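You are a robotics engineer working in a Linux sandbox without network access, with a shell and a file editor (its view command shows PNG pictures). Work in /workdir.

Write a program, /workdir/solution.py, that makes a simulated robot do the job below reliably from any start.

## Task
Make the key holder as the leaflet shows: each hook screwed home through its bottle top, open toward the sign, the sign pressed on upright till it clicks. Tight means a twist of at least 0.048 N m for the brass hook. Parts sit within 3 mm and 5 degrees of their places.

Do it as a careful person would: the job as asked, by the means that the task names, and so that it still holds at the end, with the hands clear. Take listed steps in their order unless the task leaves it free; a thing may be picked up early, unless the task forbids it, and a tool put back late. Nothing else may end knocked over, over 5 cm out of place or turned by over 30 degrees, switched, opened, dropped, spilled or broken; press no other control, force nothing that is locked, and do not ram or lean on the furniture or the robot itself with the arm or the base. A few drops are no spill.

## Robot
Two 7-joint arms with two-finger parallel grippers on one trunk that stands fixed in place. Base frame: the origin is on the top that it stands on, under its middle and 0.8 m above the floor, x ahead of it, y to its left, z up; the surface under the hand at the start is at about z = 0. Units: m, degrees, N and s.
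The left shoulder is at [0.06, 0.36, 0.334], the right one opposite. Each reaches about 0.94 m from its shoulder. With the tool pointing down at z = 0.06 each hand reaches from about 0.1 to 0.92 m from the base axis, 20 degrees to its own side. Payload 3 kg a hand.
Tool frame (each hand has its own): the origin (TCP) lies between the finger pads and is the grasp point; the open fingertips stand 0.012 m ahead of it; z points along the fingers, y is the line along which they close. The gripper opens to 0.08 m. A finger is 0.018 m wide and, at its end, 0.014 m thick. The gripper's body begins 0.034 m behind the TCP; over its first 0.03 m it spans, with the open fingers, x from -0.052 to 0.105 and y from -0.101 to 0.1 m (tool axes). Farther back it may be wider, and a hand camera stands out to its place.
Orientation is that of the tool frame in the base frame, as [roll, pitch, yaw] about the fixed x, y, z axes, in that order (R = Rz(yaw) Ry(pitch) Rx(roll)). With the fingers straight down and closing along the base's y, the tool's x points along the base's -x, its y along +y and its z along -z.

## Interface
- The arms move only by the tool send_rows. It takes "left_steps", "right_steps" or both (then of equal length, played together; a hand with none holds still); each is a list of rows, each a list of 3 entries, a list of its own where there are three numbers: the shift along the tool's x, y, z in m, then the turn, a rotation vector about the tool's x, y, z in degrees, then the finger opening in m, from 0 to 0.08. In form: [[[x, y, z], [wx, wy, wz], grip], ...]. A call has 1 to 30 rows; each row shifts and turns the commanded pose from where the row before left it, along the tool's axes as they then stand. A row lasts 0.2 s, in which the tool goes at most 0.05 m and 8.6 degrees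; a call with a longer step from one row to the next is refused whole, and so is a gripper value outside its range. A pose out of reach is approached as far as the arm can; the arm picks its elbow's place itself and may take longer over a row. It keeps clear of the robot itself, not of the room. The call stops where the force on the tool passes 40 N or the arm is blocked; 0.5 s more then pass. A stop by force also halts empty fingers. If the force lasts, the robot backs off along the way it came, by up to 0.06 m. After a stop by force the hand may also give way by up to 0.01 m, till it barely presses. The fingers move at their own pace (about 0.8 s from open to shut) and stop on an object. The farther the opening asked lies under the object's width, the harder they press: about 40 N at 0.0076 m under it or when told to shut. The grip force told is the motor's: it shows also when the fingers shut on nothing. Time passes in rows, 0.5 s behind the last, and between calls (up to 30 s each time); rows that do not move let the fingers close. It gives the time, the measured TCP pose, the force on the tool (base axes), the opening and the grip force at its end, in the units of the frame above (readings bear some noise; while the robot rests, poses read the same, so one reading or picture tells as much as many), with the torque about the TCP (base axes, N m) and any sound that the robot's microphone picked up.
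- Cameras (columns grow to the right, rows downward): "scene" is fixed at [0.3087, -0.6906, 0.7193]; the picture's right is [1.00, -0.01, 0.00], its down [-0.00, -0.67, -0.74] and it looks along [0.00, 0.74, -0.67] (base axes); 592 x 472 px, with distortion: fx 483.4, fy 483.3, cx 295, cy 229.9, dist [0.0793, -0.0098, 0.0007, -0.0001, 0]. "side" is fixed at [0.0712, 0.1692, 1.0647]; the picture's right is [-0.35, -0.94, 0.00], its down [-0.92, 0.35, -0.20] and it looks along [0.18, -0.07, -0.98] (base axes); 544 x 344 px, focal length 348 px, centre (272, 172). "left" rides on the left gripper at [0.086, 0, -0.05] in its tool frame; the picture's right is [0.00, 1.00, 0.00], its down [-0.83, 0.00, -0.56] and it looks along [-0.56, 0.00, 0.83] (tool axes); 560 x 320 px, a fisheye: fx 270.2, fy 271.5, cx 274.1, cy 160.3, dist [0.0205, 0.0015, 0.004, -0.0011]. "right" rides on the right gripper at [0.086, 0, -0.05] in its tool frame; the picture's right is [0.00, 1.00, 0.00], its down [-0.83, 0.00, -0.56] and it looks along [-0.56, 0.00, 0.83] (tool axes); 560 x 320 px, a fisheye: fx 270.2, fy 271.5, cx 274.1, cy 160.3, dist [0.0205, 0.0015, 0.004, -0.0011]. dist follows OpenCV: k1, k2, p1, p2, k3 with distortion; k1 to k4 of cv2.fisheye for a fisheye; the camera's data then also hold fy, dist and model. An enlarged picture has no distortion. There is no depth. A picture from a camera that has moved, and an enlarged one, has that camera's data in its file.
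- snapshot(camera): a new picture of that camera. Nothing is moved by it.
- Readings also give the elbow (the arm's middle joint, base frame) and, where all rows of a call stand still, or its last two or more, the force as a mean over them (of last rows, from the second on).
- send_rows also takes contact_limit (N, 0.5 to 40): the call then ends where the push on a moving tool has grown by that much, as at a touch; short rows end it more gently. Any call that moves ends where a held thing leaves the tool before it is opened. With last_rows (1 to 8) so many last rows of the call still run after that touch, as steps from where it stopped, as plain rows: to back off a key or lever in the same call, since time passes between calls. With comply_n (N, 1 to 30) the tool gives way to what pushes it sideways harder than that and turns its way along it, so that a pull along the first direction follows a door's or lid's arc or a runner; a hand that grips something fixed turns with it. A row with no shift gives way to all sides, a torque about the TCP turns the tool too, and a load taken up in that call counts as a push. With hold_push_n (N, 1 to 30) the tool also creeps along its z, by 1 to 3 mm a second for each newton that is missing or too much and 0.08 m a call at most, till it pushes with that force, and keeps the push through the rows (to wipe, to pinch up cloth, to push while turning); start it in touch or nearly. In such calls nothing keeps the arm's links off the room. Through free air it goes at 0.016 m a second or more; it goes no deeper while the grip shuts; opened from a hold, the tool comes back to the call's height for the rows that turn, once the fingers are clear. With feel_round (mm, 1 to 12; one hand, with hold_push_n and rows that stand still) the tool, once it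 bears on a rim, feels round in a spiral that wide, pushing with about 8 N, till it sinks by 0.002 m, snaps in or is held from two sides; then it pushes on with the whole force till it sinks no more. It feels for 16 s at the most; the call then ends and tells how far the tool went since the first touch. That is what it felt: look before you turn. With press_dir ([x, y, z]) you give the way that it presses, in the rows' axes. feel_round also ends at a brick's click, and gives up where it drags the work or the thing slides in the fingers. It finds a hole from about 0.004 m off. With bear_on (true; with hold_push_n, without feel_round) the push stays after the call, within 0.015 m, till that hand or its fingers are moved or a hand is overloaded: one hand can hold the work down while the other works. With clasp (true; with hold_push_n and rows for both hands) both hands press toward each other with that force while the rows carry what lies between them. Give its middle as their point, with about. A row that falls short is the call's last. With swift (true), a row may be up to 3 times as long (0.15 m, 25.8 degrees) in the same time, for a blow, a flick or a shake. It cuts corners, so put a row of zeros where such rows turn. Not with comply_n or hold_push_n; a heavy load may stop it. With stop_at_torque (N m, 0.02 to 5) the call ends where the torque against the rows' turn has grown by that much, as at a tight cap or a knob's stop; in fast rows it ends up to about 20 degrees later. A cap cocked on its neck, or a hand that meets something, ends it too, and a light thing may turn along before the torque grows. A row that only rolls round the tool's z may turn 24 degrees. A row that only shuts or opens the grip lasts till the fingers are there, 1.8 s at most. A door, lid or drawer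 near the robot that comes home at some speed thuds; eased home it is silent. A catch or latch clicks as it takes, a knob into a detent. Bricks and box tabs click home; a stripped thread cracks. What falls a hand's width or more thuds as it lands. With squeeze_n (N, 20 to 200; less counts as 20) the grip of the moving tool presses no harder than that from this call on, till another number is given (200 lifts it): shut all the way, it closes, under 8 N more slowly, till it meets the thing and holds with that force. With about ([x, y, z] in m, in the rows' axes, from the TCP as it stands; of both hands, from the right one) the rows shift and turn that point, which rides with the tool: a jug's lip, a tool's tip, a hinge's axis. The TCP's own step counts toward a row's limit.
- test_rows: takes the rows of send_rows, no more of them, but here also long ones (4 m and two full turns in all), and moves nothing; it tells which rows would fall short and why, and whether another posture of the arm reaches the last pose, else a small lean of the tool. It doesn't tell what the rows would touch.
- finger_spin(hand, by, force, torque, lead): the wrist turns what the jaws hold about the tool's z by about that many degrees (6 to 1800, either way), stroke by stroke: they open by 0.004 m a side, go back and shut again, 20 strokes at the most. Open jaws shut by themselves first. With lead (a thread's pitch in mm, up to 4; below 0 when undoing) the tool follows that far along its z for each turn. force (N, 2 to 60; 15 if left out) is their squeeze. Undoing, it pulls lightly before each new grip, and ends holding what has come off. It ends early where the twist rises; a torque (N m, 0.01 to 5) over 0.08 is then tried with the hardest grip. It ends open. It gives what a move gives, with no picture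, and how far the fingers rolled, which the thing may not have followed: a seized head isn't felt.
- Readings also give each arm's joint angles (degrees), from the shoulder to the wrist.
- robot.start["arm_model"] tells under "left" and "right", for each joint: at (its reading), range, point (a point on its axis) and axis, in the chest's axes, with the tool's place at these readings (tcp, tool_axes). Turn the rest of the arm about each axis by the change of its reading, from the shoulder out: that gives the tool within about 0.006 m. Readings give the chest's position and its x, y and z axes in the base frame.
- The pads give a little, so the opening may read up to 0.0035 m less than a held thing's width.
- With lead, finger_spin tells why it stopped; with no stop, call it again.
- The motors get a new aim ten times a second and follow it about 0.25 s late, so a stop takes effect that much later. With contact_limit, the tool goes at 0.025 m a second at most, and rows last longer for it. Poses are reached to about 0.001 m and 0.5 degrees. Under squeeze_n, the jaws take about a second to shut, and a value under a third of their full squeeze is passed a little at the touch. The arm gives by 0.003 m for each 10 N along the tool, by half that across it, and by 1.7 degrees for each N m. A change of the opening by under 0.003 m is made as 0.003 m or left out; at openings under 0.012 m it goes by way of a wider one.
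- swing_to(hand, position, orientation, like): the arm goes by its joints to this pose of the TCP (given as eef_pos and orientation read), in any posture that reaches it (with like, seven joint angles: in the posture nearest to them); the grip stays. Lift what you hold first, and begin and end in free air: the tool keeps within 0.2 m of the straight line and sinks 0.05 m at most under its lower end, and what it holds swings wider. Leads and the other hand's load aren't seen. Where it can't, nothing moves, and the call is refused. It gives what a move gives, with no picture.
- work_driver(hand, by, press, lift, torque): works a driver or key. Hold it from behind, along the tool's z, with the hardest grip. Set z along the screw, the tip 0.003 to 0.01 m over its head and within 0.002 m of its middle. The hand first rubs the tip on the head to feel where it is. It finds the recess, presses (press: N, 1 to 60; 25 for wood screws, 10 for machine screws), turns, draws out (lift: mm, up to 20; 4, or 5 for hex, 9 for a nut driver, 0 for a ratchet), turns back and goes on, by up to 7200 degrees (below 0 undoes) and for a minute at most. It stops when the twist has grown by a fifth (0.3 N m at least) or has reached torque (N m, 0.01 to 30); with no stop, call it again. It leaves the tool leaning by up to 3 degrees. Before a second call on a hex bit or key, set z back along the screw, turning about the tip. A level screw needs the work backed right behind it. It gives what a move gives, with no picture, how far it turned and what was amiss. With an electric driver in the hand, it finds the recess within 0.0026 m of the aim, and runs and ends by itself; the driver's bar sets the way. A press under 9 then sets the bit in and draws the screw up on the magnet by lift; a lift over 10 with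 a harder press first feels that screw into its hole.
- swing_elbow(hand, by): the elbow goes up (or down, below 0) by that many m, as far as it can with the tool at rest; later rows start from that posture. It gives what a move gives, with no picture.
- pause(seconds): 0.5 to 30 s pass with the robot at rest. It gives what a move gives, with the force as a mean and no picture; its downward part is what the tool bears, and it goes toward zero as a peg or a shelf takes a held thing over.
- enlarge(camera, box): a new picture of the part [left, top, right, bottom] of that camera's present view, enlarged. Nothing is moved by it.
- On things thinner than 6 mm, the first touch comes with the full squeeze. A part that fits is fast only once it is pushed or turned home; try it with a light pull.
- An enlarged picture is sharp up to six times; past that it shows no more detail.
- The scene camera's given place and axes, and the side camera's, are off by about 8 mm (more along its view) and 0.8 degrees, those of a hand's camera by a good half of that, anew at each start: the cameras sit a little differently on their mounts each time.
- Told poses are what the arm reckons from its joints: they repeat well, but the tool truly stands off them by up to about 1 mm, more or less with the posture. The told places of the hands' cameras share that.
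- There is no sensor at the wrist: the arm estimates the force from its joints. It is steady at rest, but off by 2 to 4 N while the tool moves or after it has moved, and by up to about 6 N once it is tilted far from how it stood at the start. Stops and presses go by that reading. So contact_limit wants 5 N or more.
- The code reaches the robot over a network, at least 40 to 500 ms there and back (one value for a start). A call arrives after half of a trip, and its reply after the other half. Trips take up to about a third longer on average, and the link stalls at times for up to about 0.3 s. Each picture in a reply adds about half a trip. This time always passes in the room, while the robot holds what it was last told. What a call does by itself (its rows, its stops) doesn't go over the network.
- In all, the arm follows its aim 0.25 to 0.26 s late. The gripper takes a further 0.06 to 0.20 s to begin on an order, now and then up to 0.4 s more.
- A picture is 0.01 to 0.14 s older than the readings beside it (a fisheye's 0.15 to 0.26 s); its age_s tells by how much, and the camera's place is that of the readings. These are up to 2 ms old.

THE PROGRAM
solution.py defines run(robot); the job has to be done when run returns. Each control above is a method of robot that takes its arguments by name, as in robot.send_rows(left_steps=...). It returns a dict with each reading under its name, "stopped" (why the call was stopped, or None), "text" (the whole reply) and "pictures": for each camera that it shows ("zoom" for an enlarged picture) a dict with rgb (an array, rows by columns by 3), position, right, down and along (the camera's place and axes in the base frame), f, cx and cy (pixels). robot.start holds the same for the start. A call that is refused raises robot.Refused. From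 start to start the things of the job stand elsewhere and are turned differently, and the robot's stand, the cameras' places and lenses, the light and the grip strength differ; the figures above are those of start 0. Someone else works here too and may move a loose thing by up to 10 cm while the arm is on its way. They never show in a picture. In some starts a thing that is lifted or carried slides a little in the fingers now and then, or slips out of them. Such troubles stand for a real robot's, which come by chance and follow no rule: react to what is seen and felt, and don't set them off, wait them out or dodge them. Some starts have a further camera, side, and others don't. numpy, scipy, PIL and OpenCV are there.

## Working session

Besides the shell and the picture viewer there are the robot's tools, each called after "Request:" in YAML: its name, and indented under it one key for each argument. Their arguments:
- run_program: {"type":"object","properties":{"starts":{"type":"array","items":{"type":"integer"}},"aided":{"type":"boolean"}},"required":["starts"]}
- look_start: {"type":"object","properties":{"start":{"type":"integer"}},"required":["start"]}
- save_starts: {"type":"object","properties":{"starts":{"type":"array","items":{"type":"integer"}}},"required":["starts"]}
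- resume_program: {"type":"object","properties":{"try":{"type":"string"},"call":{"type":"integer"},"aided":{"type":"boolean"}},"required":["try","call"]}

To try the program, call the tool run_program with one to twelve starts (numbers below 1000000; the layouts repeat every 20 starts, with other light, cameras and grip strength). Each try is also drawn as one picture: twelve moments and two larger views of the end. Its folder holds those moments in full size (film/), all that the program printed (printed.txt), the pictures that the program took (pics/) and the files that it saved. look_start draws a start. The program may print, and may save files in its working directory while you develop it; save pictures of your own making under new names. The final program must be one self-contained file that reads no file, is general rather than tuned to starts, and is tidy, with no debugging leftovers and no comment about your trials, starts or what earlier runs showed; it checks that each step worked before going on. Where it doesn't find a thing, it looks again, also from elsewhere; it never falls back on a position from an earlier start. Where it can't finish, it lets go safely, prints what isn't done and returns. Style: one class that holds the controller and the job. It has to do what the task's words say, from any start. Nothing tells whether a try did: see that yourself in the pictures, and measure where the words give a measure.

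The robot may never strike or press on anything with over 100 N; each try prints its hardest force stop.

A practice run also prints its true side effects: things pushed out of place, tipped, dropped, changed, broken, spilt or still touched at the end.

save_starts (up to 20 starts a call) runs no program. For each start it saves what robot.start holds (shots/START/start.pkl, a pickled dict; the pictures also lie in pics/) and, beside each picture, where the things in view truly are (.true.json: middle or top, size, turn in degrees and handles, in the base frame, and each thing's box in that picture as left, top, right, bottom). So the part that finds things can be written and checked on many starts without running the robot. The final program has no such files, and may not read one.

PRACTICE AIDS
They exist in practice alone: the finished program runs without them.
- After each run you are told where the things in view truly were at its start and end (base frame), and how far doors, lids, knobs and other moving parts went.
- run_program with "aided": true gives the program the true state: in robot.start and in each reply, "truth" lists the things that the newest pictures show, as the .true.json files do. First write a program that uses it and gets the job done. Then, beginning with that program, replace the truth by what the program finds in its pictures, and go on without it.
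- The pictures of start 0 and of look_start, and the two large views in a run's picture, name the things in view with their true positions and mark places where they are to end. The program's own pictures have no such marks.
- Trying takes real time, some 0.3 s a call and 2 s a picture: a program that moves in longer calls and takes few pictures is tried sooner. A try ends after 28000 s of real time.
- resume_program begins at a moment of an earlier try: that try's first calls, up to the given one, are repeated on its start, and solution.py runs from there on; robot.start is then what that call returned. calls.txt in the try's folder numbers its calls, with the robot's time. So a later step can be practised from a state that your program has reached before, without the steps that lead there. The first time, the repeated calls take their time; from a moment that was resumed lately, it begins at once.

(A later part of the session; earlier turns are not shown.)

Request:
run_program:
  starts: [154,113,122,137,149,156]
  aided: true

```text
start 154: the program ran to its end; ended at 1008 s after 462 calls; force stops 0; side effects: none; picture: runs/053_start154/film.png
truly, at the start (base frame, m): drilled red top middle [0.314, 0.247, 0.015], turned 92.0 degrees; drilled orange top middle [0.366, 0.261, 0.015], turned 14.0 degrees; drilled yellow top middle [0.219, 0.26, 0.015], turned -45.0 degrees; drilled green top middle [0.191, 0.034, 0.015], turned 48.0 degrees; drilled blue top middle [0.384, 0.367, 0.012], turned 80.0 degrees; brass hook middle [0.425, 0.16, 0.061], turned -90.0 degrees; brass hook middle [0.425, 0.085, 0.061], turned -90.0 degrees; brass hook middle [0.425, 0.01, 0.061], turned -90.0 degrees; brass hook middle [0.425, -0.065,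 0.061], turned -90.0 degrees; brass hook middle [0.425, -0.14, 0.061], turned -90.0 degrees; white sign middle [0.398, -0.322, 0.016], turned 69.0 degrees; key holder leaflet middle [0.694, 0.173, 0.133], turned -73.0 degrees; key holder board middle [0.33, 0.01, 0.017], turned -90.0 degrees; silver top board middle [0.36, 0.645, 0.024], turned -89.0 degrees; teal plaque middle [0.295, 0.01, 0.022], turned -90.0 degrees
truly, at the end (base frame, m): drilled red top middle [0.274, 0.16, 0.029], turned 94.0 degrees; drilled orange top middle [0.274, 0.085, 0.029], turned 13.0 degrees; drilled yellow top middle [0.274, 0.009, 0.029], turned -59.0 degrees; drilled green top middle [0.274, -0.066, 0.029], turned 47.0 degrees; drilled blue top middle [0.273, -0.14, 0.029], turned -11.0 degrees; brass hook middle [0.274, 0.159, 0.063], turned -90.0 degrees; brass hook middle [0.274, 0.084, 0.063], turned -90.0 degrees; brass hook middle [0.274, 0.009, 0.063], turned -90.0 degrees; brass hook middle [0.273, -0.066, 0.063], turned -90.0 degrees; brass hook middle [0.273, -0.141, 0.063], turned -90.0 degrees; white sign middle [0.328, 0.009, 0.034], turned -90.0 degrees; bit holder middle [0.57, -0.551, 0.189], turned to 0.0 degrees (shut 0.0, open 360.0); direction switch middle [0.483, -0.509, 0.16], slid to 0.0 (shut 0.0, open 0.008); cordless screwdriver middle [0.488, -0.507, 0.13], turned -28.0 degrees; silver top board middle [0.36, 0.645, 0.024], turned -89.0 degrees; battery pack middle [0.487, -0.507, 0.03], turned -28.0 degrees
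truly, parts that move: screwdriver trigger slides from 0 (shut) to 8 (open) mm: -0 at the start, -0 to -0 on the way, -0 at the end; direction switch slides from 0 (shut) to 8 (open) mm: 0 at the start, 0 to 0 on the way, 0 at the end; bit holder turns from 0 (shut) to 360 (open) degrees: 0 at the start, 0 to 0 on the way, 0 at the end
The key holder is made.

start 113: the program ran to its end; ended at 1162 s after 513 calls; force stops 0; side effects: none; picture: runs/053_start113/film.png
truly, at the start (base frame, m): drilled red top middle [0.357, 0.252, 0.015], turned 108.0 degrees; drilled orange top middle [0.178, 0.084, 0.012], turned -140.0 degrees; drilled yellow top middle [0.403, 0.364, 0.014], turned -172.0 degrees; drilled green top middle [0.413, 0.221, 0.015], turned 169.0 degrees; drilled blue top middle [0.255, 0.318, 0.015], turned 41.0 degrees; brass hook middle [0.425, 0.16, 0.061], turned -90.0 degrees; brass hook middle [0.425, 0.085, 0.061], turned -90.0 degrees; brass hook middle [0.425, 0.01, 0.061], turned -90.0 degrees; brass hook middle [0.425, -0.065, 0.061], turned -90.0 degrees; brass hook middle [0.425, -0.14, 0.061], turned -90.0 degrees; white sign middle [0.383, -0.29, 0.016], turned -90.0 degrees; key holder leaflet middle [0.671, 0.141, 0.133], turned -84.0 degrees; silver top board middle [0.36, 0.645, 0.024], turned -88.0 degrees; key holder board middle [0.33, 0.01, 0.017], turned -90.0 degrees; wooden hanger middle [0.668, 0.649, 0.006], turned -88.0 degrees; teal plaque middle [0.295, 0.01, 0.022], turned -90.0 degrees
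truly, at the end (base frame, m): drilled red top middle [0.274, 0.16, 0.029], turned 108.0 degrees; drilled orange top middle [0.274, 0.085, 0.029], turned -164.0 degrees; drilled yellow top middle [0.273, 0.01, 0.029], turned 121.0 degrees; drilled green top middle [0.273, -0.066, 0.029], turned 139.0 degrees; drilled blue top middle [0.273, -0.14, 0.029], turned 9.0 degrees; brass hook middle [0.274, 0.159, 0.063], turned -91.0 degrees; brass hook middle [0.274, 0.084, 0.063], turned -91.0 degrees; brass hook middle [0.273, 0.009, 0.063], turned -90.0 degrees; brass hook middle [0.273, -0.066, 0.063], turned -90.0 degrees; brass hook middle [0.273, -0.141, 0.063], turned -91.0 degrees; white sign middle [0.327, 0.009, 0.034], turned -90.0 degrees; bit holder middle [0.57, -0.551, 0.189], turned to 0.0 degrees (shut 0.0, open 360.0); direction switch middle [0.483, -0.509, 0.16], slid to 0.0 (shut 0.0, open 0.008); cordless screwdriver middle [0.488, -0.507, 0.13], turned -28.0 degrees; silver top board middle [0.36, 0.645, 0.024], turned -88.0 degrees; battery pack middle [0.487, -0.507, 0.03], turned -28.0 degrees
truly, parts that move: bit holder turns from 0 (shut) to 360 (open) degrees: 0 at the start, 0 to 0 on the way, 0 at the end; direction switch slides from 0 (shut) to 8 (open) mm: 0 at the start, 0 to 0 on the way, 0 at the end; screwdriver trigger slides from 0 (shut) to 8 (open) mm: -0 at the start, -0 to -0 on the way, -0 at the end
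The key holder is made.

start 122: the program ran to its end; ended at 1253 s after 516 calls; force stops 0; side effects: none; picture: runs/053_start122/film.png
truly, at the start (base frame, m): drilled red top middle [0.402, 0.191, 0.015], turned 16.0 degrees; drilled orange top middle [0.394, 0.267, 0.012], turned -159.0 degrees; drilled yellow top middle [0.423, 0.137, 0.015], turned -144.0 degrees; drilled green top middle [0.218, 0.183, 0.015], turned -127.0 degrees; drilled blue top middle [0.203, 0.266, 0.012], turned 41.0 degrees; brass hook middle [0.425, 0.06, 0.061], turned -90.0 degrees; brass hook middle [0.425, -0.015, 0.061], turned -90.0 degrees; brass hook middle [0.425, -0.09, 0.061], turned -90.0 degrees; brass hook middle [0.425, -0.165, 0.061], turned -90.0 degrees; brass hook middle [0.425, -0.24, 0.061], turned -90.0 degrees; white sign middle [0.366, -0.368, 0.016], turned -56.0 degrees; cordless screwdriver middle [0.488, -0.607, 0.13], turned -28.0 degrees; direction switch middle [0.483, -0.609, 0.16], slid to 0.0 (shut 0.0, open 0.008); screwdriver trigger middle [0.498, -0.612, 0.14], slid to -0.0 (shut 0.0, open 0.008); key holder leaflet middle [0.705, -0.025, 0.133], turned -96.0 degrees; orange spray button middle [0.77, -0.57, 0.19], slid to -0.0 (shut 0.0, open 0.003)
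truly, at the end (base frame, m): drilled red top middle [0.274, 0.06, 0.029], turned 17.0 degrees; drilled orange top middle [0.274, -0.015, 0.029], turned 130.0 degrees; drilled yellow top middle [0.274, -0.09, 0.029], turned -145.0 degrees; drilled green top middle [0.273, -0.165, 0.029], turned -157.0 degrees; drilled blue top middle [0.273, -0.24, 0.029], turned -15.0 degrees; brass hook middle [0.274, 0.06, 0.063], turned -90.0 degrees; brass hook middle [0.274, -0.015, 0.063], turned -90.0 degrees; brass hook middle [0.274, -0.09, 0.063], turned -89.0 degrees; brass hook middle [0.274, -0.165, 0.063], turned -90.0 degrees; brass hook middle [0.273, -0.24, 0.063], turned -90.0 degrees; white sign middle [0.328, -0.09, 0.034], turned -90.0 degrees; cordless screwdriver middle [0.488, -0.607, 0.13], turned -28.0 degrees; bit holder middle [0.57, -0.651, 0.189], turned to 0.0 degrees (shut 0.0, open 360.0); screwdriver trigger middle [0.498, -0.612, 0.14], slid to -0.0 (shut 0.0, open 0.008); battery pack middle [0.487, -0.607, 0.03], turned -28.0 degrees; silver top board middle [0.36, 0.545, 0.024], turned -88.0 degrees
truly, parts that move: direction switch slides from 0 (shut) to 8 (open) mm: 0 at the start, 0 to 0 on the way, 0 at the end; screwdriver trigger slides from 0 (shut) to 8 (open) mm: -0 at the start, -0 to -0 on the way, -0 at the end; orange spray button slides from 0 (shut) to 3 (open) mm: -0 at the start, -0 to -0 on the way, -0 at the end; bit holder turns from 0 (shut) to 360 (open) degrees: 0 at the start, 0 to 0 on the way, 0 at the end
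[191]   MOVED yellow [0.423 0.137 0.015] [0.411 0.144 0.015] 0
The key holder is made.

start 137: the program ran to its end; ended at 1171 s after 517 calls; force stops 0; side effects: none; picture: runs/053_start137/film.png
truly, at the start (base frame, m): drilled red top middle [0.331, 0.234, 0.015], turned -12.0 degrees; drilled orange top middle [0.266, 0.174, 0.015], turned 178.0 degrees; drilled yellow top middle [0.201, -0.02, 0.015], turned -109.0 degrees; drilled green top middle [0.18, 0.041, 0.013], turned -106.0 degrees; drilled blue top middle [0.188, 0.21, 0.015], turned 165.0 degrees; brass hook middle [0.425, 0.06, 0.061], turned -90.0 degrees; brass hook middle [0.425, -0.015, 0.061], turned -90.0 degrees; brass hook middle [0.425, -0.09, 0.061], turned -90.0 degrees; brass hook middle [0.425, -0.165, 0.061], turned -90.0 degrees; brass hook middle [0.425, -0.24, 0.061], turned -90.0 degrees; white sign middle [0.41, -0.348, 0.016], turned -112.0 degrees; key holder leaflet middle [0.71, -0.001, 0.133], turned -96.0 degrees; orange spray button middle [0.77, -0.57, 0.19], slid to -0.0 (shut 0.0, open 0.003); cordless screwdriver middle [0.488, -0.607, 0.13], turned -28.0 degrees; direction switch middle [0.483, -0.609, 0.16], slid to 0.0 (shut 0.0, open 0.008); bit holder middle [0.57, -0.651, 0.189], turned to 0.0 degrees (shut 0.0, open 360.0)
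truly, at the end (base frame, m): drilled red top middle [0.272, 0.06, 0.029], turned -10.0 degrees; drilled orange top middle [0.272, -0.016, 0.029], turned -180.0 degrees; drilled yellow top middle [0.273, -0.091, 0.029], turned -124.0 degrees; drilled green top middle [0.271, -0.165, 0.029], turned -150.0 degrees; drilled blue top middle [0.272, -0.241, 0.029], turned 121.0 degrees; brass hook middle [0.272, 0.059, 0.063], turned -90.0 degrees; brass hook middle [0.272, -0.016, 0.063], turned -90.0 degrees; brass hook middle [0.272, -0.091, 0.063], turned -90.0 degrees; brass hook middle [0.272, -0.166, 0.063], turned -90.0 degrees; brass hook middle [0.272, -0.241, 0.063], turned -90.0 degrees; white sign middle [0.326, -0.091, 0.034], turned -90.0 degrees; cordless screwdriver middle [0.488, -0.607, 0.13], turned -28.0 degrees; bit holder middle [0.57, -0.651, 0.189], turned to 0.0 degrees (shut 0.0, open 360.0); battery pack middle [0.487, -0.607, 0.03], turned -28.0 degrees; silver top board middle [0.36, 0.545, 0.024], turned -89.0 degrees; orange spray button middle [0.77, -0.57, 0.19], slid to -0.0 (shut 0.0, open 0.003)
truly, parts that move: orange spray button slides from 0 (shut) to 3 (open) mm: -0 at the start, -0 to -0 on the way, -0 at the end; direction switch slides from 0 (shut) to 8 (open) mm: 0 at the start, 0 to 0 on the way, 0 at the end; bit holder turns from 0 (shut) to 360 (open) degrees: 0 at the start, 0 to 0 on the way, 0 at the end; screwdriver trigger slides from 0 (shut) to 8 (open) mm: -0 at the start, -0 to -0 on the way, -0 at the end
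[85]   MOVED orange [0.266 0.174 0.015] [0.338 0.158 0.015] 0
The key holder is made.

start 149: the program ran to its end; ended at 1018 s after 478 calls; force stops 0; side effects: none; picture: runs/053_start149/film.png
truly, at the start (base frame, m): drilled red top middle [0.181, 0.079, 0.013], turned 89.0 degrees; drilled orange top middle [0.428, 0.184, 0.015], turned -92.0 degrees; drilled yellow top middle [0.353, 0.182, 0.015], turned -164.0 degrees; drilled green top middle [0.296, 0.151, 0.015], turned -7.0 degrees; drilled blue top middle [0.438, 0.251, 0.015], turned 107.0 degrees; brass hook middle [0.425, 0.06, 0.061], turned -90.0 degrees; brass hook middle [0.425, -0.015, 0.061], turned -90.0 degrees; brass hook middle [0.425, -0.09, 0.061], turned -90.0 degrees; brass hook middle [0.425, -0.165, 0.061], turned -90.0 degrees; brass hook middle [0.425, -0.24, 0.061], turned -90.0 degrees; white sign middle [0.374, -0.39, 0.016], turned -100.0 degrees; key holder leaflet middle [0.643, -0.014, 0.133], turned -102.0 degrees; orange spray button middle [0.77, -0.57, 0.19], slid to -0.0 (shut 0.0, open 0.003); cordless screwdriver middle [0.488, -0.607, 0.13], turned -28.0 degrees; direction switch middle [0.483, -0.609, 0.16], slid to 0.0 (shut 0.0, open 0.008); screwdriver trigger middle [0.498, -0.612, 0.14], slid to -0.0 (shut 0.0, open 0.008)
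truly, at the end (base frame, m): drilled red top middle [0.273, 0.061, 0.029], turned 59.0 degrees; drilled orange top middle [0.273, -0.014, 0.029], turned -92.0 degrees; drilled yellow top middle [0.274, -0.089, 0.029], turned -178.0 degrees; drilled green top middle [0.274, -0.165, 0.029], turned -40.0 degrees; drilled blue top middle [0.275, -0.24, 0.029], turned 61.0 degrees; brass hook middle [0.273, 0.061, 0.063], turned -90.0 degrees; brass hook middle [0.273, -0.014, 0.063], turned -90.0 degrees; brass hook middle [0.273, -0.089, 0.063], turned -89.0 degrees; brass hook middle [0.274, -0.164, 0.063], turned -89.0 degrees; brass hook middle [0.274, -0.239, 0.063], turned -90.0 degrees; white sign middle [0.327, -0.089, 0.034], turned -90.0 degrees; cordless screwdriver middle [0.488, -0.607, 0.13], turned -28.0 degrees; bit holder middle [0.57, -0.651, 0.189], turned to 0.0 degrees (shut 0.0, open 360.0); silver top board middle [0.36, 0.545, 0.024], turned -88.0 degrees; battery pack middle [0.487, -0.607, 0.03], turned -28.0 degrees; orange spray button middle [0.77, -0.57, 0.19], slid to -0.0 (shut 0.0, open 0.003)
truly, parts that move: orange spray button slides from 0 (shut) to 3 (open) mm: -0 at the start, -0 to -0 on the way, -0 at the end; direction switch slides from 0 (shut) to 8 (open) mm: 0 at the start, 0 to 0 on the way, 0 at the end; screwdriver trigger slides from 0 (shut) to 8 (open) mm: -0 at the start, -0 to -0 on the way, -0 at the end; bit holder turns from 0 (shut) to 360 (open) degrees: 0 at the start, 0 to 0 on the way, 0 at the end
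The key holder is made.

start 156: the program ran to its end; ended at 1173 s after 493 calls; force stops 0; side effects: none; picture: runs/053_start156/film.png
truly, at the start (base frame, m): drilled red top middle [0.434, 0.368, 0.012], turned -177.0 degrees; drilled orange top middle [0.187, 0.043, 0.015], turned 81.0 degrees; drilled yellow top middle [0.202, 0.1, 0.015], turned 160.0 degrees; drilled green top middle [0.196, 0.365, 0.013], turned -147.0 degrees; drilled blue top middle [0.261, 0.316, 0.015], turned 46.0 degrees; brass hook middle [0.425, 0.16, 0.061], turned -90.0 degrees; brass hook middle [0.425, 0.085, 0.061], turned -90.0 degrees; brass hook middle [0.425, 0.01, 0.061], turned -90.0 degrees; brass hook middle [0.425, -0.065, 0.061], turned -90.0 degrees; brass hook middle [0.425, -0.14, 0.061], turned -90.0 degrees; white sign middle [0.323, -0.292, 0.016], turned -151.0 degrees; key holder leaflet middle [0.688, 0.096, 0.133], turned -75.0 degrees; orange spray button middle [0.77, -0.47, 0.19], slid to -0.0 (shut 0.0, open 0.003); wooden hanger middle [0.668, 0.649, 0.006], turned -88.0 degrees; cordless screwdriver middle [0.488, -0.507, 0.13], turned -28.0 degrees; direction switch middle [0.483, -0.509, 0.16], slid to 0.0 (shut 0.0, open 0.008)
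truly, at the end (base frame, m): drilled red top middle [0.275, 0.16, 0.029], turned -132.0 degrees; drilled orange top middle [0.274, 0.084, 0.029], turned 95.0 degrees; drilled yellow top middle [0.273, 0.01, 0.029], turned 146.0 degrees; drilled green top middle [0.273, -0.066, 0.029], turned -98.0 degrees; drilled blue top middle [0.272, -0.141, 0.029], turned 16.0 degrees; brass hook middle [0.274, 0.085, 0.063], turned -90.0 degrees; brass hook middle [0.273, 0.01, 0.063], turned -90.0 degrees; brass hook middle [0.273, -0.065, 0.063], turned -90.0 degrees; brass hook middle [0.272, -0.14, 0.063], turned -90.0 degrees; white sign middle [0.327, 0.01, 0.034], turned -90.0 degrees; bit holder middle [0.57, -0.551, 0.189], turned to 0.0 degrees (shut 0.0, open 360.0); direction switch middle [0.483, -0.509, 0.16], slid to 0.0 (shut 0.0, open 0.008); cordless screwdriver middle [0.488, -0.507, 0.13], turned -28.0 degrees; silver top board middle [0.36, 0.645, 0.024], turned -89.0 degrees; battery pack middle [0.487, -0.507, 0.03], turned -28.0 degrees; sponge middle [0.475, -0.7, 0.016]
truly, parts that move: orange spray button slides from 0 (shut) to 3 (open) mm: -0 at the start, -0 to -0 on the way, -0 at the end; direction switch slides from 0 (shut) to 8 (open) mm: 0 at the start, 0 to 0 on the way, 0 at the end; bit holder turns from 0 (shut) to 360 (open) degrees: 0 at the start, 0 to 0 on the way, 0 at the end; screwdriver trigger slides from 0 (shut) to 8 (open) mm: -0 at the start, -0 to -0 on the way, -0 at the end
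[228] TROUBLE RuntimeError('a pose was out of reach')
The key holder is made.
```

```bash
cd /workdir; for s in 154 113 122 137 149 156; do echo "=== $s"; awk '/== fix_hook/{p=1} p' runs/053_start$s/log.txt | grep "in hand\|MISS\| 15 C at\|MOVED\|TROUBLE" | sed 's/ F \[.*//' | cut -c1-130; done; grep -B8 -A6 TROUBLE runs/053_start156/log.txt | cut -c1-260
```

```text
=== 154
[259]   in hand: was [ 0.5 -1.  94.5] now [-0.6 -0.3 94.5] loop [ 0.2  0.8 -2.3]
[267]     r 15 C at [272.6 159.6 110.7] off [0.2 0.3 5.8]
[408]   in hand: was [-0.7  0.4 94.3] now [-1.7  0.5 94.3] loop [-0.2  0.9 -2.5]
[416]     r 15 C at [272.6  84.8 110.2] off [0.4 0.2 5.5]
[560]   in hand: was [-0.2  0.5 94.9] now [-1.4  0.6 94.9] loop [-0.3  0.8 -1.9]
[568]     r 15 C at [272.5   9.1 110.7] off [ 0.5 -0.3  5.4]
[713]   in hand: was [-0.4 -0.1 94.3] now [-1.3 -0.2 94.3] loop [-0.2  0.7 -2.5]
[720]     r 15 C at [272.9 -66.1 110.2] off [0.6 0.3 5.5]
[866]   in hand: was [-0.5  0.1 95.4] now [-1.6  1.1 95.4] loop [-0.8 -0.4 -1.4]
[874]     l 15 C at [ 272.7 -140.6  110.8] off [ 0.2 -0.4  5. ]
=== 113
[347]   in hand: was [ 0.4  0.2 94.7] now [-1.7  0.2 94.7] loop [ 0.2  0.6 -2.1]
[354]     r 15 C at [272.  158.9 110.2] off [0.6 0.6 5. ]
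[512]   in hand: was [-0.3  0.4 94.9] now [-2.7 -0.1 94.9] loop [-0.5  0.6 -1.8]
[521]     r 15 C at [274.3  83.4 116.3] off [ 1.1  0.3 10.8]
[522]   MISS gauged 94.9 -> 93.6
[526]   in hand: was [-2.7 -0.1 93.6] now [-3.1  1.2 93.6] loop [-0.2  0.9 -3.1]
[534]     r 15 C at [273.3  84.  110.6] off [0.  0.7 6.4]
[689]   in hand: was [-0.4  0.5 94.5] now [-2.4 -0.2 94.5] loop [-0.3  0.4 -2.3]
[697]     r 15 C at [273.    9.  110.4] off [-0.3  0.5  5.4]
[856]   in hand: was [ 0.4 -0.4 94.5] now [-1.8 -1.1 94.5] loop [-0.1  0.4 -2.3]
[864]     r 15 C at [272.4 -66.2 110.2] off [0.2 0.2 5.2]
[1019]   in hand: was [ 0.5  0.1 94.2] now [-0.3  0.5 94.2] loop [ 0.   0.3 -2.6]
[1027]     l 15 C at [ 272.6 -140.7  110.4] off [-0.2  0.7  5.7]
=== 122
[469]   in hand: was [ 0.  -0.1 95. ] now [-0.8 -0.1 95. ] loop [-0.8 -0.2 -1.8]
[478]     r 15 C at [273.7  60.4 112. ] off [-0.6 -0.1  5.4]
[632]   in hand: was [ 0.3  0.3 94.7] now [-1.   0.2 94.7] loop [-0.3  0.1 -2.1]
[641]     r 15 C at [273.7 -14.7 111.6] off [0.2 0.4 5.4]
[788]   in hand: was [-0.2  0.3 95. ] now [-1.5  0.  95. ] loop [-0.5  0.2 -1.8]
[797]     r 15 C at [273.6 -90.1 111.9] off [-0.3  0.5  5.4]
[948]   in hand: was [-0.4  0.5 95. ] now [-1.1  0.  95. ] loop [-0.2  1.2 -1.8]
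[957]     l 15 C at [ 272.4 -165.7  111.8] off [-0.3  0.3  5.3]
[1106]   in hand: was [ 0.1 -1.  95. ] now [-1.1  0.2 95. ] loop [-0.2  0.5 -1.8]
[1115]     l 15 C at [ 273.3 -240.1  111.9] off [-0.4 -0.2  5.3]
=== 137
[388]   in hand: was [ 0.   0.  94.3] now [-1.2  0.3 94.3] loop [-0.8  1.1 -2.5]
[396]     r 15 C at [273.8  61.9 115.9] off [-0.2  0.2 10.6]
[548]   in hand: was [ 0.1 -0.8 94.7] now [-1.  -0.9 94.7] loop [-0.4  1.1 -2.1]
[556]     r 15 C at [272.6 -14.2 111.1] off [ 0.  -0.6  5.5]
[704]   in hand: was [ 0.1  0.1 94.7] now [-0.6  0.6 94.7] loop [-0.2  1.1 -2.1]
[712]     r 15 C at [272.  -89.9 111.3] off [ 0.  -0.3  5.7]
[870]   in hand: was [ 0.8  0.8 94.8] now [ 0.2  0.9 94.8] loop [ 1.1  0.9 -2. ]
[878]     l 15 C at [ 272.8 -164.8  110.9] off [ 0.1 -0.1  5.2]
[1024]   in hand: was [ 0.5  0.5 95. ] now [-0.3  0.6 95. ] loop [ 0.2  0.5 -1.8]
[1032]     l 15 C at [ 271.9 -240.4  111.3] off [ 0.2 -0.6  5.3]
=== 149
[290]   in hand: was [-0.1 -0.2 94.7] now [-1.7 -0.7 94.7] loop [ 0.4  0.4 -2.1]
[297]     r 15 C at [272.4  59.8 115.7] off [ 0.7 -0.1 10.4]
[437]   in hand: was [ 0.5  0.2 95.1] now [-1.5  0.1 95.1] loop [-0.   0.9 -1.7]
[444]     r 15 C at [272.9 -15.3 116.4] off [ 0.6  0.3 10.7]
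[583]   in hand: was [-0.1  0.3 95.5] now [-1.6 -0.3 95.5] loop [-0.2  0.9 -1.3]
[590]     r 15 C at [274.  -90.5 111.6] off [ 0.4 -0.5  5.4]
[735]   in hand: was [-0.8 -0.2 95.3] now [-0.7  0.4 95.3] loop [-0.2 -0.5 -1.5]
[743]     l 15 C at [ 274.8 -165.2  111.4] off [-0.1 -0.5  5.4]
[879]   in hand: was [-0.1 -0.2 94.1] now [-0.7  0.2 94.1] loop [ 0.  -0.2 -2.7]
[887]     l 15 C at [ 275.5 -240.2  110. ] off [ 0.2 -0.3  5.2]
=== 156
[403]   in hand: was [ 0.3 -0.1 95.3] now [-0.8 -0.4 95.3] loop [-0.7 -0.2 -1.5]
[412]     r 15 C at [274.2 160.9 111.5] off [-0.1  0.5  5.8]
[557]   in hand: was [ 0.   0.5 95.4] now [-0.8  0.2 95.4] loop [-0.3  0.2 -1.4]
[566]     r 15 C at [273.3  85.7 111.4] off [0.5 0.3 5.6]
[712]   in hand: was [ 0.2  0.2 94.2] now [-0.9  0.3 94.2] loop [-0.7  0.  -2.6]
[720]     r 15 C at [273.6  11.3 116. ] off [ 0.7  0.3 11.4]
[872]   in hand: was [-0.1 -0.4 94.2] now [-1.5  0.5 94.2] loop [-1.5  0.2 -2.6]
[879]     r 15 C at [272.4 -65.7 110.1] off [-0.2  0.3  5.4]
[1030]   in hand: was [-0.3 -0.3 95.5] now [-1.4 -0.8 95.5] loop [-0.5  0.1 -1.3]
[1038]     l 15 C at [ 271.7 -140.7  111.4] off [-0.1 -0.   5.5]
[176]  #24 top green  [195.9 365.7  12.5] tilt 34.1 err [-0.1  0.7 -0.5] ttilt 34 share 0.92 
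[181]   refused 2 of 2 ['l [0.196 0.366 0.021] t40 [  0.2  159.74]', 'r [0.196 0.366 0.021] t40 [ 0.61 79.  ]'] FAILED
[207]   refused 3 of 58 ['r [0.196 0.367 0.02 ] t11 [  0.7  286.41]', 'r [0.196 0.367 0.022] t11 [  0.7 286.4]'] 
[211]  #26 top green  [196.1 365.8  12.6] tilt 33.8 err [ 0.1  0.8 -0.4] ttilt 34 share 0.95 
[219]     l 7 C at [197.2 365.1  21.9] off [ 1.3 -0.9  1.2] F [2.8, 0.3, 1.3] w 0.0379 Tz 0.04 hd 135.3 
[222]  picked green left tilt 40 lean 68 heading 135 w 0.0307
[222]  put down
[228]     l 18  at [209.2 353.7  49.1] off [-132.5   92.2   -6. ] F [1.5, -0.2, 1.8] w 0.0307 Tz -0.15 hd 135.1 left hand out of reach, approached as far as the arm can: row 1 (row 1: joint 4 at its end (1 is at the shoulder); short by 0.006 m and 0.0 degrees)
[228] TROUBLE RuntimeError('a pose was out of reach')
[228] == -> False
[228] == seat_top green call 122
[231]     l 7 {'contact_limit': 10} at [244.  318.   84.1] off [-0.6 -0.3 -0. ] F [0.4, 0.5, 1.7] w 0.0307 Tz -0.09 hd 135.2 
[231]  -- put_away
[231]  put down
[244]     l 10 C at [342.  262.1  30.9] off [0.3 0.5 4.9] F [0.8, -0.8, -1.0] w 0.0307 Tz -0.25 hd -164.9 STOP 10 (left
```

View /workdir/runs/053_start156/film.png

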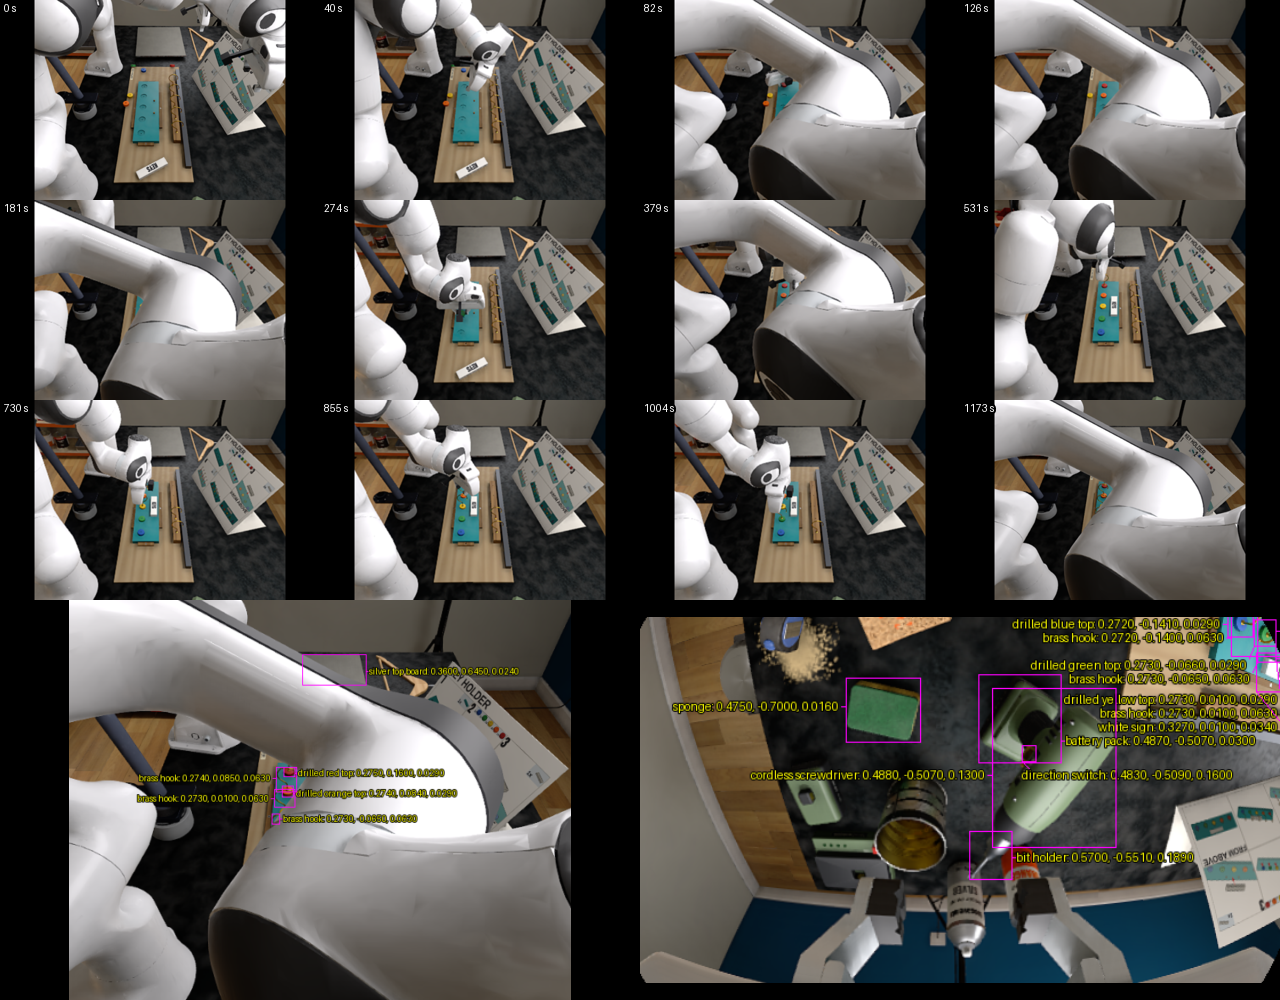

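```bash
cd /workdir && python3 dev/tools.py && cp solution.py tmp/solution_054_clean.py && awk 'length>120{print FILENAME": "FNR": "length}' solution.py; python3 -m pyflakes solution.py 2>&1 | head; grep -n "truth\|open(\|pickle\|VERBOSE\|start [0-9]\|trial\|print(" solution.py; grep -c "^class " solution.py; wc -l solution.py; python3 - <<'E'
import re,ast
t=open('/workdir/solution.py').read(); tree=ast.parse(t)
names=[n.name for c in tree.body if isinstance(c,ast.ClassDef) for n in c.body if isinstance(n,ast.FunctionDef)]
print('unused methods',[n for n in names if len(re.findall(r'\b'+n+r'\b',t))<2])
print('unused constants',[n for n in set(re.findall(r'\b[A-Z][A-Z_]+\b',t.split('class ')[0])) if len(re.findall(r'\b'+n+r'\b',t))<2])
E
grep -n "^ *#" solution.py | grep -v "# ----"; sed -n '/def measure_held_hook/,/def rack_hook/p' solution.py
```

```text
python3.13: No module named pyflakes
1689:        print(f'A step went wrong: {trouble}')
1774:        print('Not done: ' + '; '.join(undone) + '.' if undone else 'The key holder is made.')
1
1778 solution.py
unused methods ['__init__']
unused constants []
16:# The arms: side of the trunk, and the turn that the last joint allows, counted from straight out.
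29:# Solids as (x from, x to, y from, y to, z from, z to): the hand in the tool's frame, ...
34:# ... in the plaque's frame the board with what is fixed on it ...
41:# ... and the room left to the things on either side of the board, and to the leaflet that leans behind it.
45:# The part of the table in which loose parts are looked for: its middle's x and its size.
48:# The leaflet's order of the tops, with each one's hue, the leeway of that hue and its least saturation.
58:# How it can lie, flat or over an edge of the board: its height, and its tilts about its length and its width.
74:# A hook, from the top of its loop down, with x the way that it is open.
965:            # A faint likeness is enough to find a lost part, but doesn't outweigh where one is known to be.
998:        # A sighting farther off stands only if the part doesn't show where it was.
1300:        # Fingertips that open while they lie on the plaque can catch on the seat's rim.
1443:        # Seen edge-on, a hook's distance shows poorly: unless it has plainly slid, its tip stands as low as before.
    def measure_held_hook(self, also):
        """Finds how the hook lies in the fingers, in a picture that also shows some other points. Returns that."""
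        name, in_hand, width = self.held
        guess = self.aim[self.hand] @ in_hand
        around = self.filled((-0.03, 0.03, -0.01, 0.01, -0.105, 0.0), 1)
        picture = self.photo(np.vstack([self.carry(guess, around), also]))
        moves = self.combinations(0, 0, range(-9, 4, 3), np.arange(-5, 5.1, 0.5), np.arange(-18, 18.1, 0.6), 0)
        hook = self.fit_hook(picture, picture['tool'] @ in_hand, moves, (2, 0.7, 2, 2, 6, 1.5))
        if hook is None:
            raise RuntimeError(f"the {name} doesn't show in the fingers")
        # Seen edge-on, a hook's distance shows poorly: unless it has plainly slid, its tip stands as low as before.
        tip, before = self.carry(hook, HOOK_TIP), self.carry(picture['tool'] @ in_hand, HOOK_TIP)
        shift = self.at_height(picture, self.project(picture, tip), before[2]) - tip
        in_hand = self.between(picture['tool'], self.pose(shift * (np.linalg.norm(shift) < 0.005)) @ hook)
        flat = self.pose(turn=np.degrees(np.arctan(in_hand[1, 0] / in_hand[0, 0])) * UP)
        self.held = (name, in_hand @ flat, width)
        return picture

    def gauge_hook(self, levels):
        """Notes how far the held hook stands out of the hand, now that its tip bears on one of these heights."""
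        name, in_hand, width = self.held
        tool = self.measured(self.hand)
        rise = min(np.subtract(levels, self.carry(tool @ in_hand, HOOK_TIP)[2]), key=abs)
        if abs(rise) < 0.005:
            self.held = (name, self.between(tool, self.raised(tool @ in_hand, rise)), width)

    def top_hole(self, picture, colour):
        top = self.fit_top(picture, colour, self.seat(colour), 0.007, 0, (3, 3, 0.3, 1, 1, 0.01), sunk=True)
        if top is None:
            self.done.discard(colour)
            raise RuntimeError(f"the {colour} top doesn't show in its seat")
        return self.carry(top, TOP_HEIGHT * UP)

    def rack_hole(self, picture, colour):
        mouth = self.carry(self.rack_place(colour), (RACK[5] - HOOK_RACKED) * UP)
        hole = self.find_hole(picture, mouth, PILOT_RADIUS, 0.005, WOOD)
        if hole is None:
            raise RuntimeError("the rack's hole doesn't show")
        return self.at_height(picture, hole, mouth[2])

    def stand_hook(self, place, find_mouth):
        """Looks at the held hook beside the hole under a place, and lowers it in upright. Returns where it stands."""
        name, place = self.held[0], place.copy()
        aside = self.plaque @ (0, -0.033 * np.sign(self.between(self.plaque, place)[1, 3] or 1), 0.032, 0)
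        for nudge in NUDGES:
            self.travel(self.pose(aside[:3]) @ place @ np.linalg.inv(self.held[1]))
            picture = self.measure_held_hook(self.carry(place, self.ring(0.022, -0.078, 8)))
            mouth = find_mouth(picture, name.split()[0])
            place[:2, 3] = mouth[:2]
            goal = place @ self.pose(nudge) @ np.linalg.inv(self.held[1])
            self.parts[name] = place
            self.move(self.raised(goal, 0.032), 0.02)
            self.settle_at(self.raised(goal, 0.024))
            short = self.feel_to(self.raised(goal, -0.005), 0.002, enough=0.007)
            if 0 < short < 0.008:
                place[:2, 3] = self.carry(self.measured(self.hand), self.held[1][:3, 3] * (1, 0, 1))[:2]
                return place
            self.gauge_hook((mouth[2], mouth[2] - TOP_HEIGHT))
            self.move(self.raised(goal, 0.032), 0.005, rest=1)
        raise RuntimeError(f"the {name} doesn't go into its hole")

    def rack_hook(self):
```

```bash
cd /workdir && ls dev tmp/*.py | tr '\n' ' '; for r in 028 031 032; do echo "--- $r"; awk '/^def run\(robot\)/{n++} n==1' runs/${r}_start40/solution.py | sed -n '3,40p' | cut -c1-200 | sed '/dev wrapper/,$d'; head -3 runs/${r}_start40/log.txt | cut -c1-150; tail -2 runs/${r}_start40/calls.txt | cut -c1-100; done
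```

```text
tmp/col.py tmp/e1.py tmp/e2.py tmp/e3.py tmp/e4.py tmp/e5.py tmp/main.py tmp/meas.py tmp/mk.py tmp/mont.py tmp/s1.py tmp/s_drop.py tmp/s_rec.py tmp/s_rec2.py tmp/s_slip.py tmp/solution_024_dev.py tmp/solution_033_clean.py tmp/solution_039_clean.py tmp/solution_047_clean.py tmp/solution_051_clean.py tmp/solution_054_clean.py tmp/t1.py tmp/t10.py tmp/t11.py tmp/t12.py tmp/t13.py tmp/t14.py tmp/t15.py tmp/t16.py tmp/t17.py tmp/t18.py tmp/t19.py tmp/t2.py tmp/t20.py tmp/t21.py tmp/t3.py tmp/t30.py tmp/t31.py tmp/t4.py tmp/t5.py tmp/t6.py tmp/t7.py tmp/t8.py tmp/t9.py tmp/tab.py tmp/txt.py  dev: base.py cal.py ed.py ex1.py ex10.py ex11.py ex12.py ex13.py ex2.py ex3.py ex4.py ex5.py ex6.py ex7.py ex8.py ex9.py lg.sh sh.py tools.py wrap.py --- 028


STATE='eJzt2nmYVNWdN/BmU9xGo44mvi6teScQB9pumlVNLsJoRxtQjBpHJdB0F1Rj09X2IotiNBEQrUSNFaMkTyLimJAY1LzIoyOm0DgZl+hEwajRLLiMo8YtxjUyvreq+rZ4ymIgb57n9Y/P54+uur8695zvOffcqqaL8wd+a+bQqqJFuaHZHTtTTS2t7bNzxYOu7
SLIPS={'red':0.2,'orange':0.9,'yellow':0.0,'green':0.7,'blue':0.45}; FULL=0; GOES_=4
VERBOSE=0; HOOKS=list(TOPS)
def SCRIPT(k):
    """SLIPS: {colour: share of the carry at which the fingers open}; the hook is then recovered to the rack (FULL: and screwed in)."""
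    for colour,share in SLIPS.items():
        name=colour+' hook'; k.log('== drop',colour,share)
        turn=k.come_to_hook(name,False); grip=k.hook_grip(k.parts[name],turn); k.take_hook(name,grip); place=k.hook_place(colour)
        k.move(k.raised(grip,0.04 if share>=0 else -share),0.005)
        aside=k.plaque@(0,-0.033*np.sign(k.between(k.plaque,place)[1,3] or 1),0.032,0)
        goal=k.pose(aside[:3])@place@np.linalg.inv(k.held[1]); poses=k.line(k.aim[k.hand],goal,0.03)
        if share>1:
            k.follow(poses+[goal]*2); pic=k.measure_held_hook(k.carry(k.seat(colour),k.ring(0.022,TOP_HEIGHT,8)))
            top=k.fit_top(pic,colour,k.seat(colour),0.007,0,(3,3,0.3,1,1,0.01),sunk=True); place[:2,3]=k.carry(top,TOP_HEIGHT*UP)[:2]
            goal=place@np.linalg.inv(k.held[1]); k.parts[name]=place; k.move(k.raised(goal,0.032),0.02); k.settle_at(k.raised(goal,0.024)); k.move(k.raised(goal,share*1e-3),0.003,rest=2)
        if share<0 or share>1: poses=[k.aim[k.hand]]; n=0
        else: n=int(share*len(poses)); poses=poses[:n+1]
        k.held=None
        rows=k.rows(poses+[poses[-1]]*4)
        for r in rows[max(0,n-1):]: r[2]=0.012
        k.opening[k.hand]=0.012; k.send(rows)
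        k.log('truth',[(t['centre'],t['tilt'],t['yaw']) for t in k.reading.get('truth') or [] if 'hook' in t['name'] and t['tilt']>1])
        for go in range(GOES_):
            if k.attempt(k.fix_hook,name): k.done.add(name); break
            if not FULL and k.held:
                k.attempt(k.park)
                if k.tilt_of(k.parts[name])<1: break
    k.attempt(k.park)
[291] == drop red 0.2
[302]  #1 hook  (([-1. ,  0.4,  0.5]), ([0.3, 0.7, 0.1]), 'tip', ([423.3, 160.9,  11.3]), 'yaw -0.2') share 0.92 ([0.425, 0.16, 0.061], -90.0, 0)
[307]     r 5 C at [425.2 160.2 106.5] off [ 0.7 -0.1  0.4] F [1.7, -1.9, 2.4] w 0.0198 Tz 0.1 hd -0.2 
557 965.5 s send_rows
558 969.4 s send_rows
--- 031


STATE='eJzt23mYXFWZMPDshICyDiACtoxCBNJ0Zw/g3EAGGsnCoiCjwaTTXUl10ulqqrqzARFUEgIlixQa0EFiNIpCWIz5QIEKiIggGbOwGWQLDEsEwiCbgsyt5XbCLSqmv5nv+fjj93seurreOvec9z333K06nNvniktG9Cg6Jzcwu0M60djc0jYtV3yT6Ui1tyeac
NAME='green hook'; SLIPS={'blue':0.45,'yellow':22,'orange':2}; FULL=0; GOES_=4
VERBOSE=0; HOOKS=list(TOPS)
def SCRIPT2(k):
    """SLIPS: {colour: share of the carry at which the fingers open}; the hook is then recovered to the rack (FULL: and screwed in)."""
    for colour,share in SLIPS.items():
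        name=colour+' hook'; k.log('== drop',colour,share)
        turn=k.come_to_hook(name,False); grip=k.hook_grip(k.parts[name],turn); k.take_hook(name,grip); place=k.hook_place(colour)
        k.move(k.raised(grip,0.04 if share>=0 else -share),0.005)
        aside=k.plaque@(0,-0.033*np.sign(k.between(k.plaque,place)[1,3] or 1),0.032,0)
        goal=k.pose(aside[:3])@place@np.linalg.inv(k.held[1]); poses=k.line(k.aim[k.hand],goal,0.03)
        if share>1:
            k.follow(poses+[goal]*2); pic=k.measure_held_hook(k.carry(k.seat(colour),k.ring(0.022,TOP_HEIGHT,8)))
            top=k.fit_top(pic,colour,k.seat(colour),0.007,0,(3,3,0.3,1,1,0.01),sunk=True); place[:2,3]=k.carry(top,TOP_HEIGHT*UP)[:2]
            goal=place@np.linalg.inv(k.held[1]); k.parts[name]=place; k.move(k.raised(goal,0.032),0.02); k.settle_at(k.raised(goal,0.024)); k.move(k.raised(goal,share*1e-3),0.003,rest=2)
        if share<0 or share>1: poses=[k.aim[k.hand]]; n=0
        else: n=int(share*len(poses)); poses=poses[:n+1]
        k.held=None
        rows=k.rows(poses+[poses[-1]]*4)
        for r in rows[max(0,n-1):]: r[2]=0.012
        k.opening[k.hand]=0.012; k.send(rows)
        k.log('truth',[(t['centre'],t['tilt'],t['yaw']) for t in k.reading.get('truth') or [] if 'hook' in t['name'] and t['tilt']>1])
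        for go in range(GOES_):
            if k.attempt(k.fix_hook,name): k.done.add(name); break
            if not FULL and k.held:
                k.attempt(k.park)
                if k.tilt_of(k.parts[name])<1: break
    k.attempt(k.park)
def SCRIPT(k):
    for go in range(5):
        if k.attempt(k.fix_hook,NAME): break
        if k.held:
            k.attempt(k.park)
            if k.tilt_of(k.parts[NAME])<1: break
    SCRIPT2(k)
[756] == fix_hook green hook call 422
[760]  #[1] trace [ 315.9 -290.9   14.1] tilt 89 score 0.74 ([0.314, -0.295, 0.013], 92) 
[771]  #[2, 3] trace [ 314.5 -294.1   11.5] tilt 91 score 0.92 ([0.314, -0.295, 0.013], 92) ('moved', ([-5., -4., -2.]), ([ 2., -3., -0.]))
715 1450.2 s enlarge
716 1457.2 s send_rows
--- 032


STATE='eJzt23mYXFWZMPDORkJAWWUblJYZIUZo0umsEL2BDJSShFUQkUzS6a6kOul0Nb1kYxGULVAOMBSrC4QgGgYCaMigAjcgIoswsgdZwyoECYhsCvLdWm4n3KJier75no8/fr/noavrrXPPed9zz92qw0n9zx8/tqbohPyQ3MCOdGNzS9vMfPFNZ1e2vT3dnD8o1
NAME='blue hook'
VERBOSE=0; HOOKS=list(TOPS)
def SCRIPT(k):
    for go in range(5):
        if k.attempt(k.fix_hook,NAME): break
        if k.held:
            k.attempt(k.park)
            if k.tilt_of(k.parts[NAME])<1: break
    k.attempt(k.park)
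[912] == fix_hook blue hook call 494
[912]  -- put_away
[923]     l 7 C at [317.3 280.9  24.3] off [-0.1  0.1  0.7] F [-0.5, -0.8, -1.2] w 0.0049 Tz 0.04 hd -150.1 stops so far: 1, the hardest at 40 N STOP 
603 1117.4 s send_rows
604 1122.6 s send_rows
```

```bash
cd /workdir && grep "== fix_hook red" runs/053_start154/log.txt; N=$(grep -m1 "== fix_hook red" runs/053_start154/log.txt | awk '{print $NF}'); diff <(sed -n '/^def SCRIPT/,$p' tmp/s_slip.py) <(awk '/^def SCRIPT\(k\)/{p=1} /dev wrapper/{p=0} p' runs/028_start40/solution.py) | head -5
python3 dev/tools.py "SLIPS={'red':0.2,'orange':0.9,'blue':0.45}; FULL=0; GOES_=4
VERBOSE=0; HOOKS=list(TOPS)
$(awk '/^def SCRIPT\(k\)/{p=1} /dev wrapper/{p=0} p' runs/028_start40/solution.py)" 053_start154 $N; echo N=$N; python3 -c "import ast;ast.parse(open('solution.py').read())"
```

```text
[242] == fix_hook red hook call 174
N=174
```

Request:
resume_program:
  try: "053_start154"
  call: 174
  aided: true

```text
start 154: the program ran to its end; ended at 713 s after 307 calls; force stops 0; side effects: none; picture: runs/054_start154/film.png
truly, at the start (base frame, m): drilled red top middle [0.314, 0.247, 0.015], turned 92.0 degrees; drilled orange top middle [0.366, 0.261, 0.015], turned 14.0 degrees; drilled yellow top middle [0.219, 0.26, 0.015], turned -45.0 degrees; drilled green top middle [0.191, 0.034, 0.015], turned 48.0 degrees; drilled blue top middle [0.384, 0.367, 0.012], turned 80.0 degrees; brass hook middle [0.425, 0.16, 0.061], turned -90.0 degrees; brass hook middle [0.425, 0.085, 0.061], turned -90.0 degrees; brass hook middle [0.425, 0.01, 0.061], turned -90.0 degrees; brass hook middle [0.425, -0.065, 0.061], turned -90.0 degrees; brass hook middle [0.425, -0.14, 0.061], turned -90.0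 degrees; white sign middle [0.398, -0.322, 0.016], turned 69.0 degrees; key holder leaflet middle [0.694, 0.173, 0.133], turned -73.0 degrees; key holder board middle [0.33, 0.01, 0.017], turned -90.0 degrees; silver top board middle [0.36, 0.645, 0.024], turned -89.0 degrees; teal plaque middle [0.295, 0.01, 0.022], turned -90.0 degrees
truly, at the end (base frame, m): drilled red top middle [0.273, 0.159, 0.029], turned 93.0 degrees; drilled orange top middle [0.272, 0.085, 0.029], turned 14.0 degrees; drilled yellow top middle [0.274, 0.009, 0.029], turned -60.0 degrees; drilled green top middle [0.273, -0.065, 0.029], turned 48.0 degrees; drilled blue top middle [0.272, -0.141, 0.029], turned -11.0 degrees; brass hook middle [0.425, 0.16, 0.061], turned -90.0 degrees; brass hook middle [0.425, 0.085, 0.061], turned -90.0 degrees; brass hook middle [0.425, 0.01, 0.061], turned -90.0 degrees; brass hook middle [0.425, -0.065, 0.061], turned -90.0 degrees; brass hook middle [0.425, -0.14, 0.061], turned -90.0 degrees; white sign middle [0.327, 0.01, 0.034], turned -90.0 degrees; bit holder middle [0.57, -0.551, 0.189], turned to 0.0 degrees (shut 0.0, open 360.0); direction switch middle [0.483, -0.509, 0.16], slid to 0.0 (shut 0.0, open 0.008); cordless screwdriver middle [0.488, -0.507, 0.13], turned -28.0 degrees; silver top board middle [0.36, 0.645, 0.024], turned -89.0 degrees; battery pack middle [0.487, -0.507, 0.03], turned -28.0 degrees
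truly, parts that move: bit holder turns from 0 (shut) to 360 (open) degrees: 0 at the start, 0 to 0 on the way, 0 at the end; direction switch slides from 0 (shut) to 8 (open) mm: 0 at the start, 0 to 0 on the way, 0 at the end; screwdriver trigger slides from 0 (shut) to 8 (open) mm: -0 at the start, -0 to -0 on the way, -0 at the end
[438] TROUBLE RuntimeError("the other hand can't take the orange hook")
[453] TROUBLE RuntimeError("the other hand can't take the orange hook")
[658] TROUBLE RuntimeError("the other hand can't take the blue hook")
```

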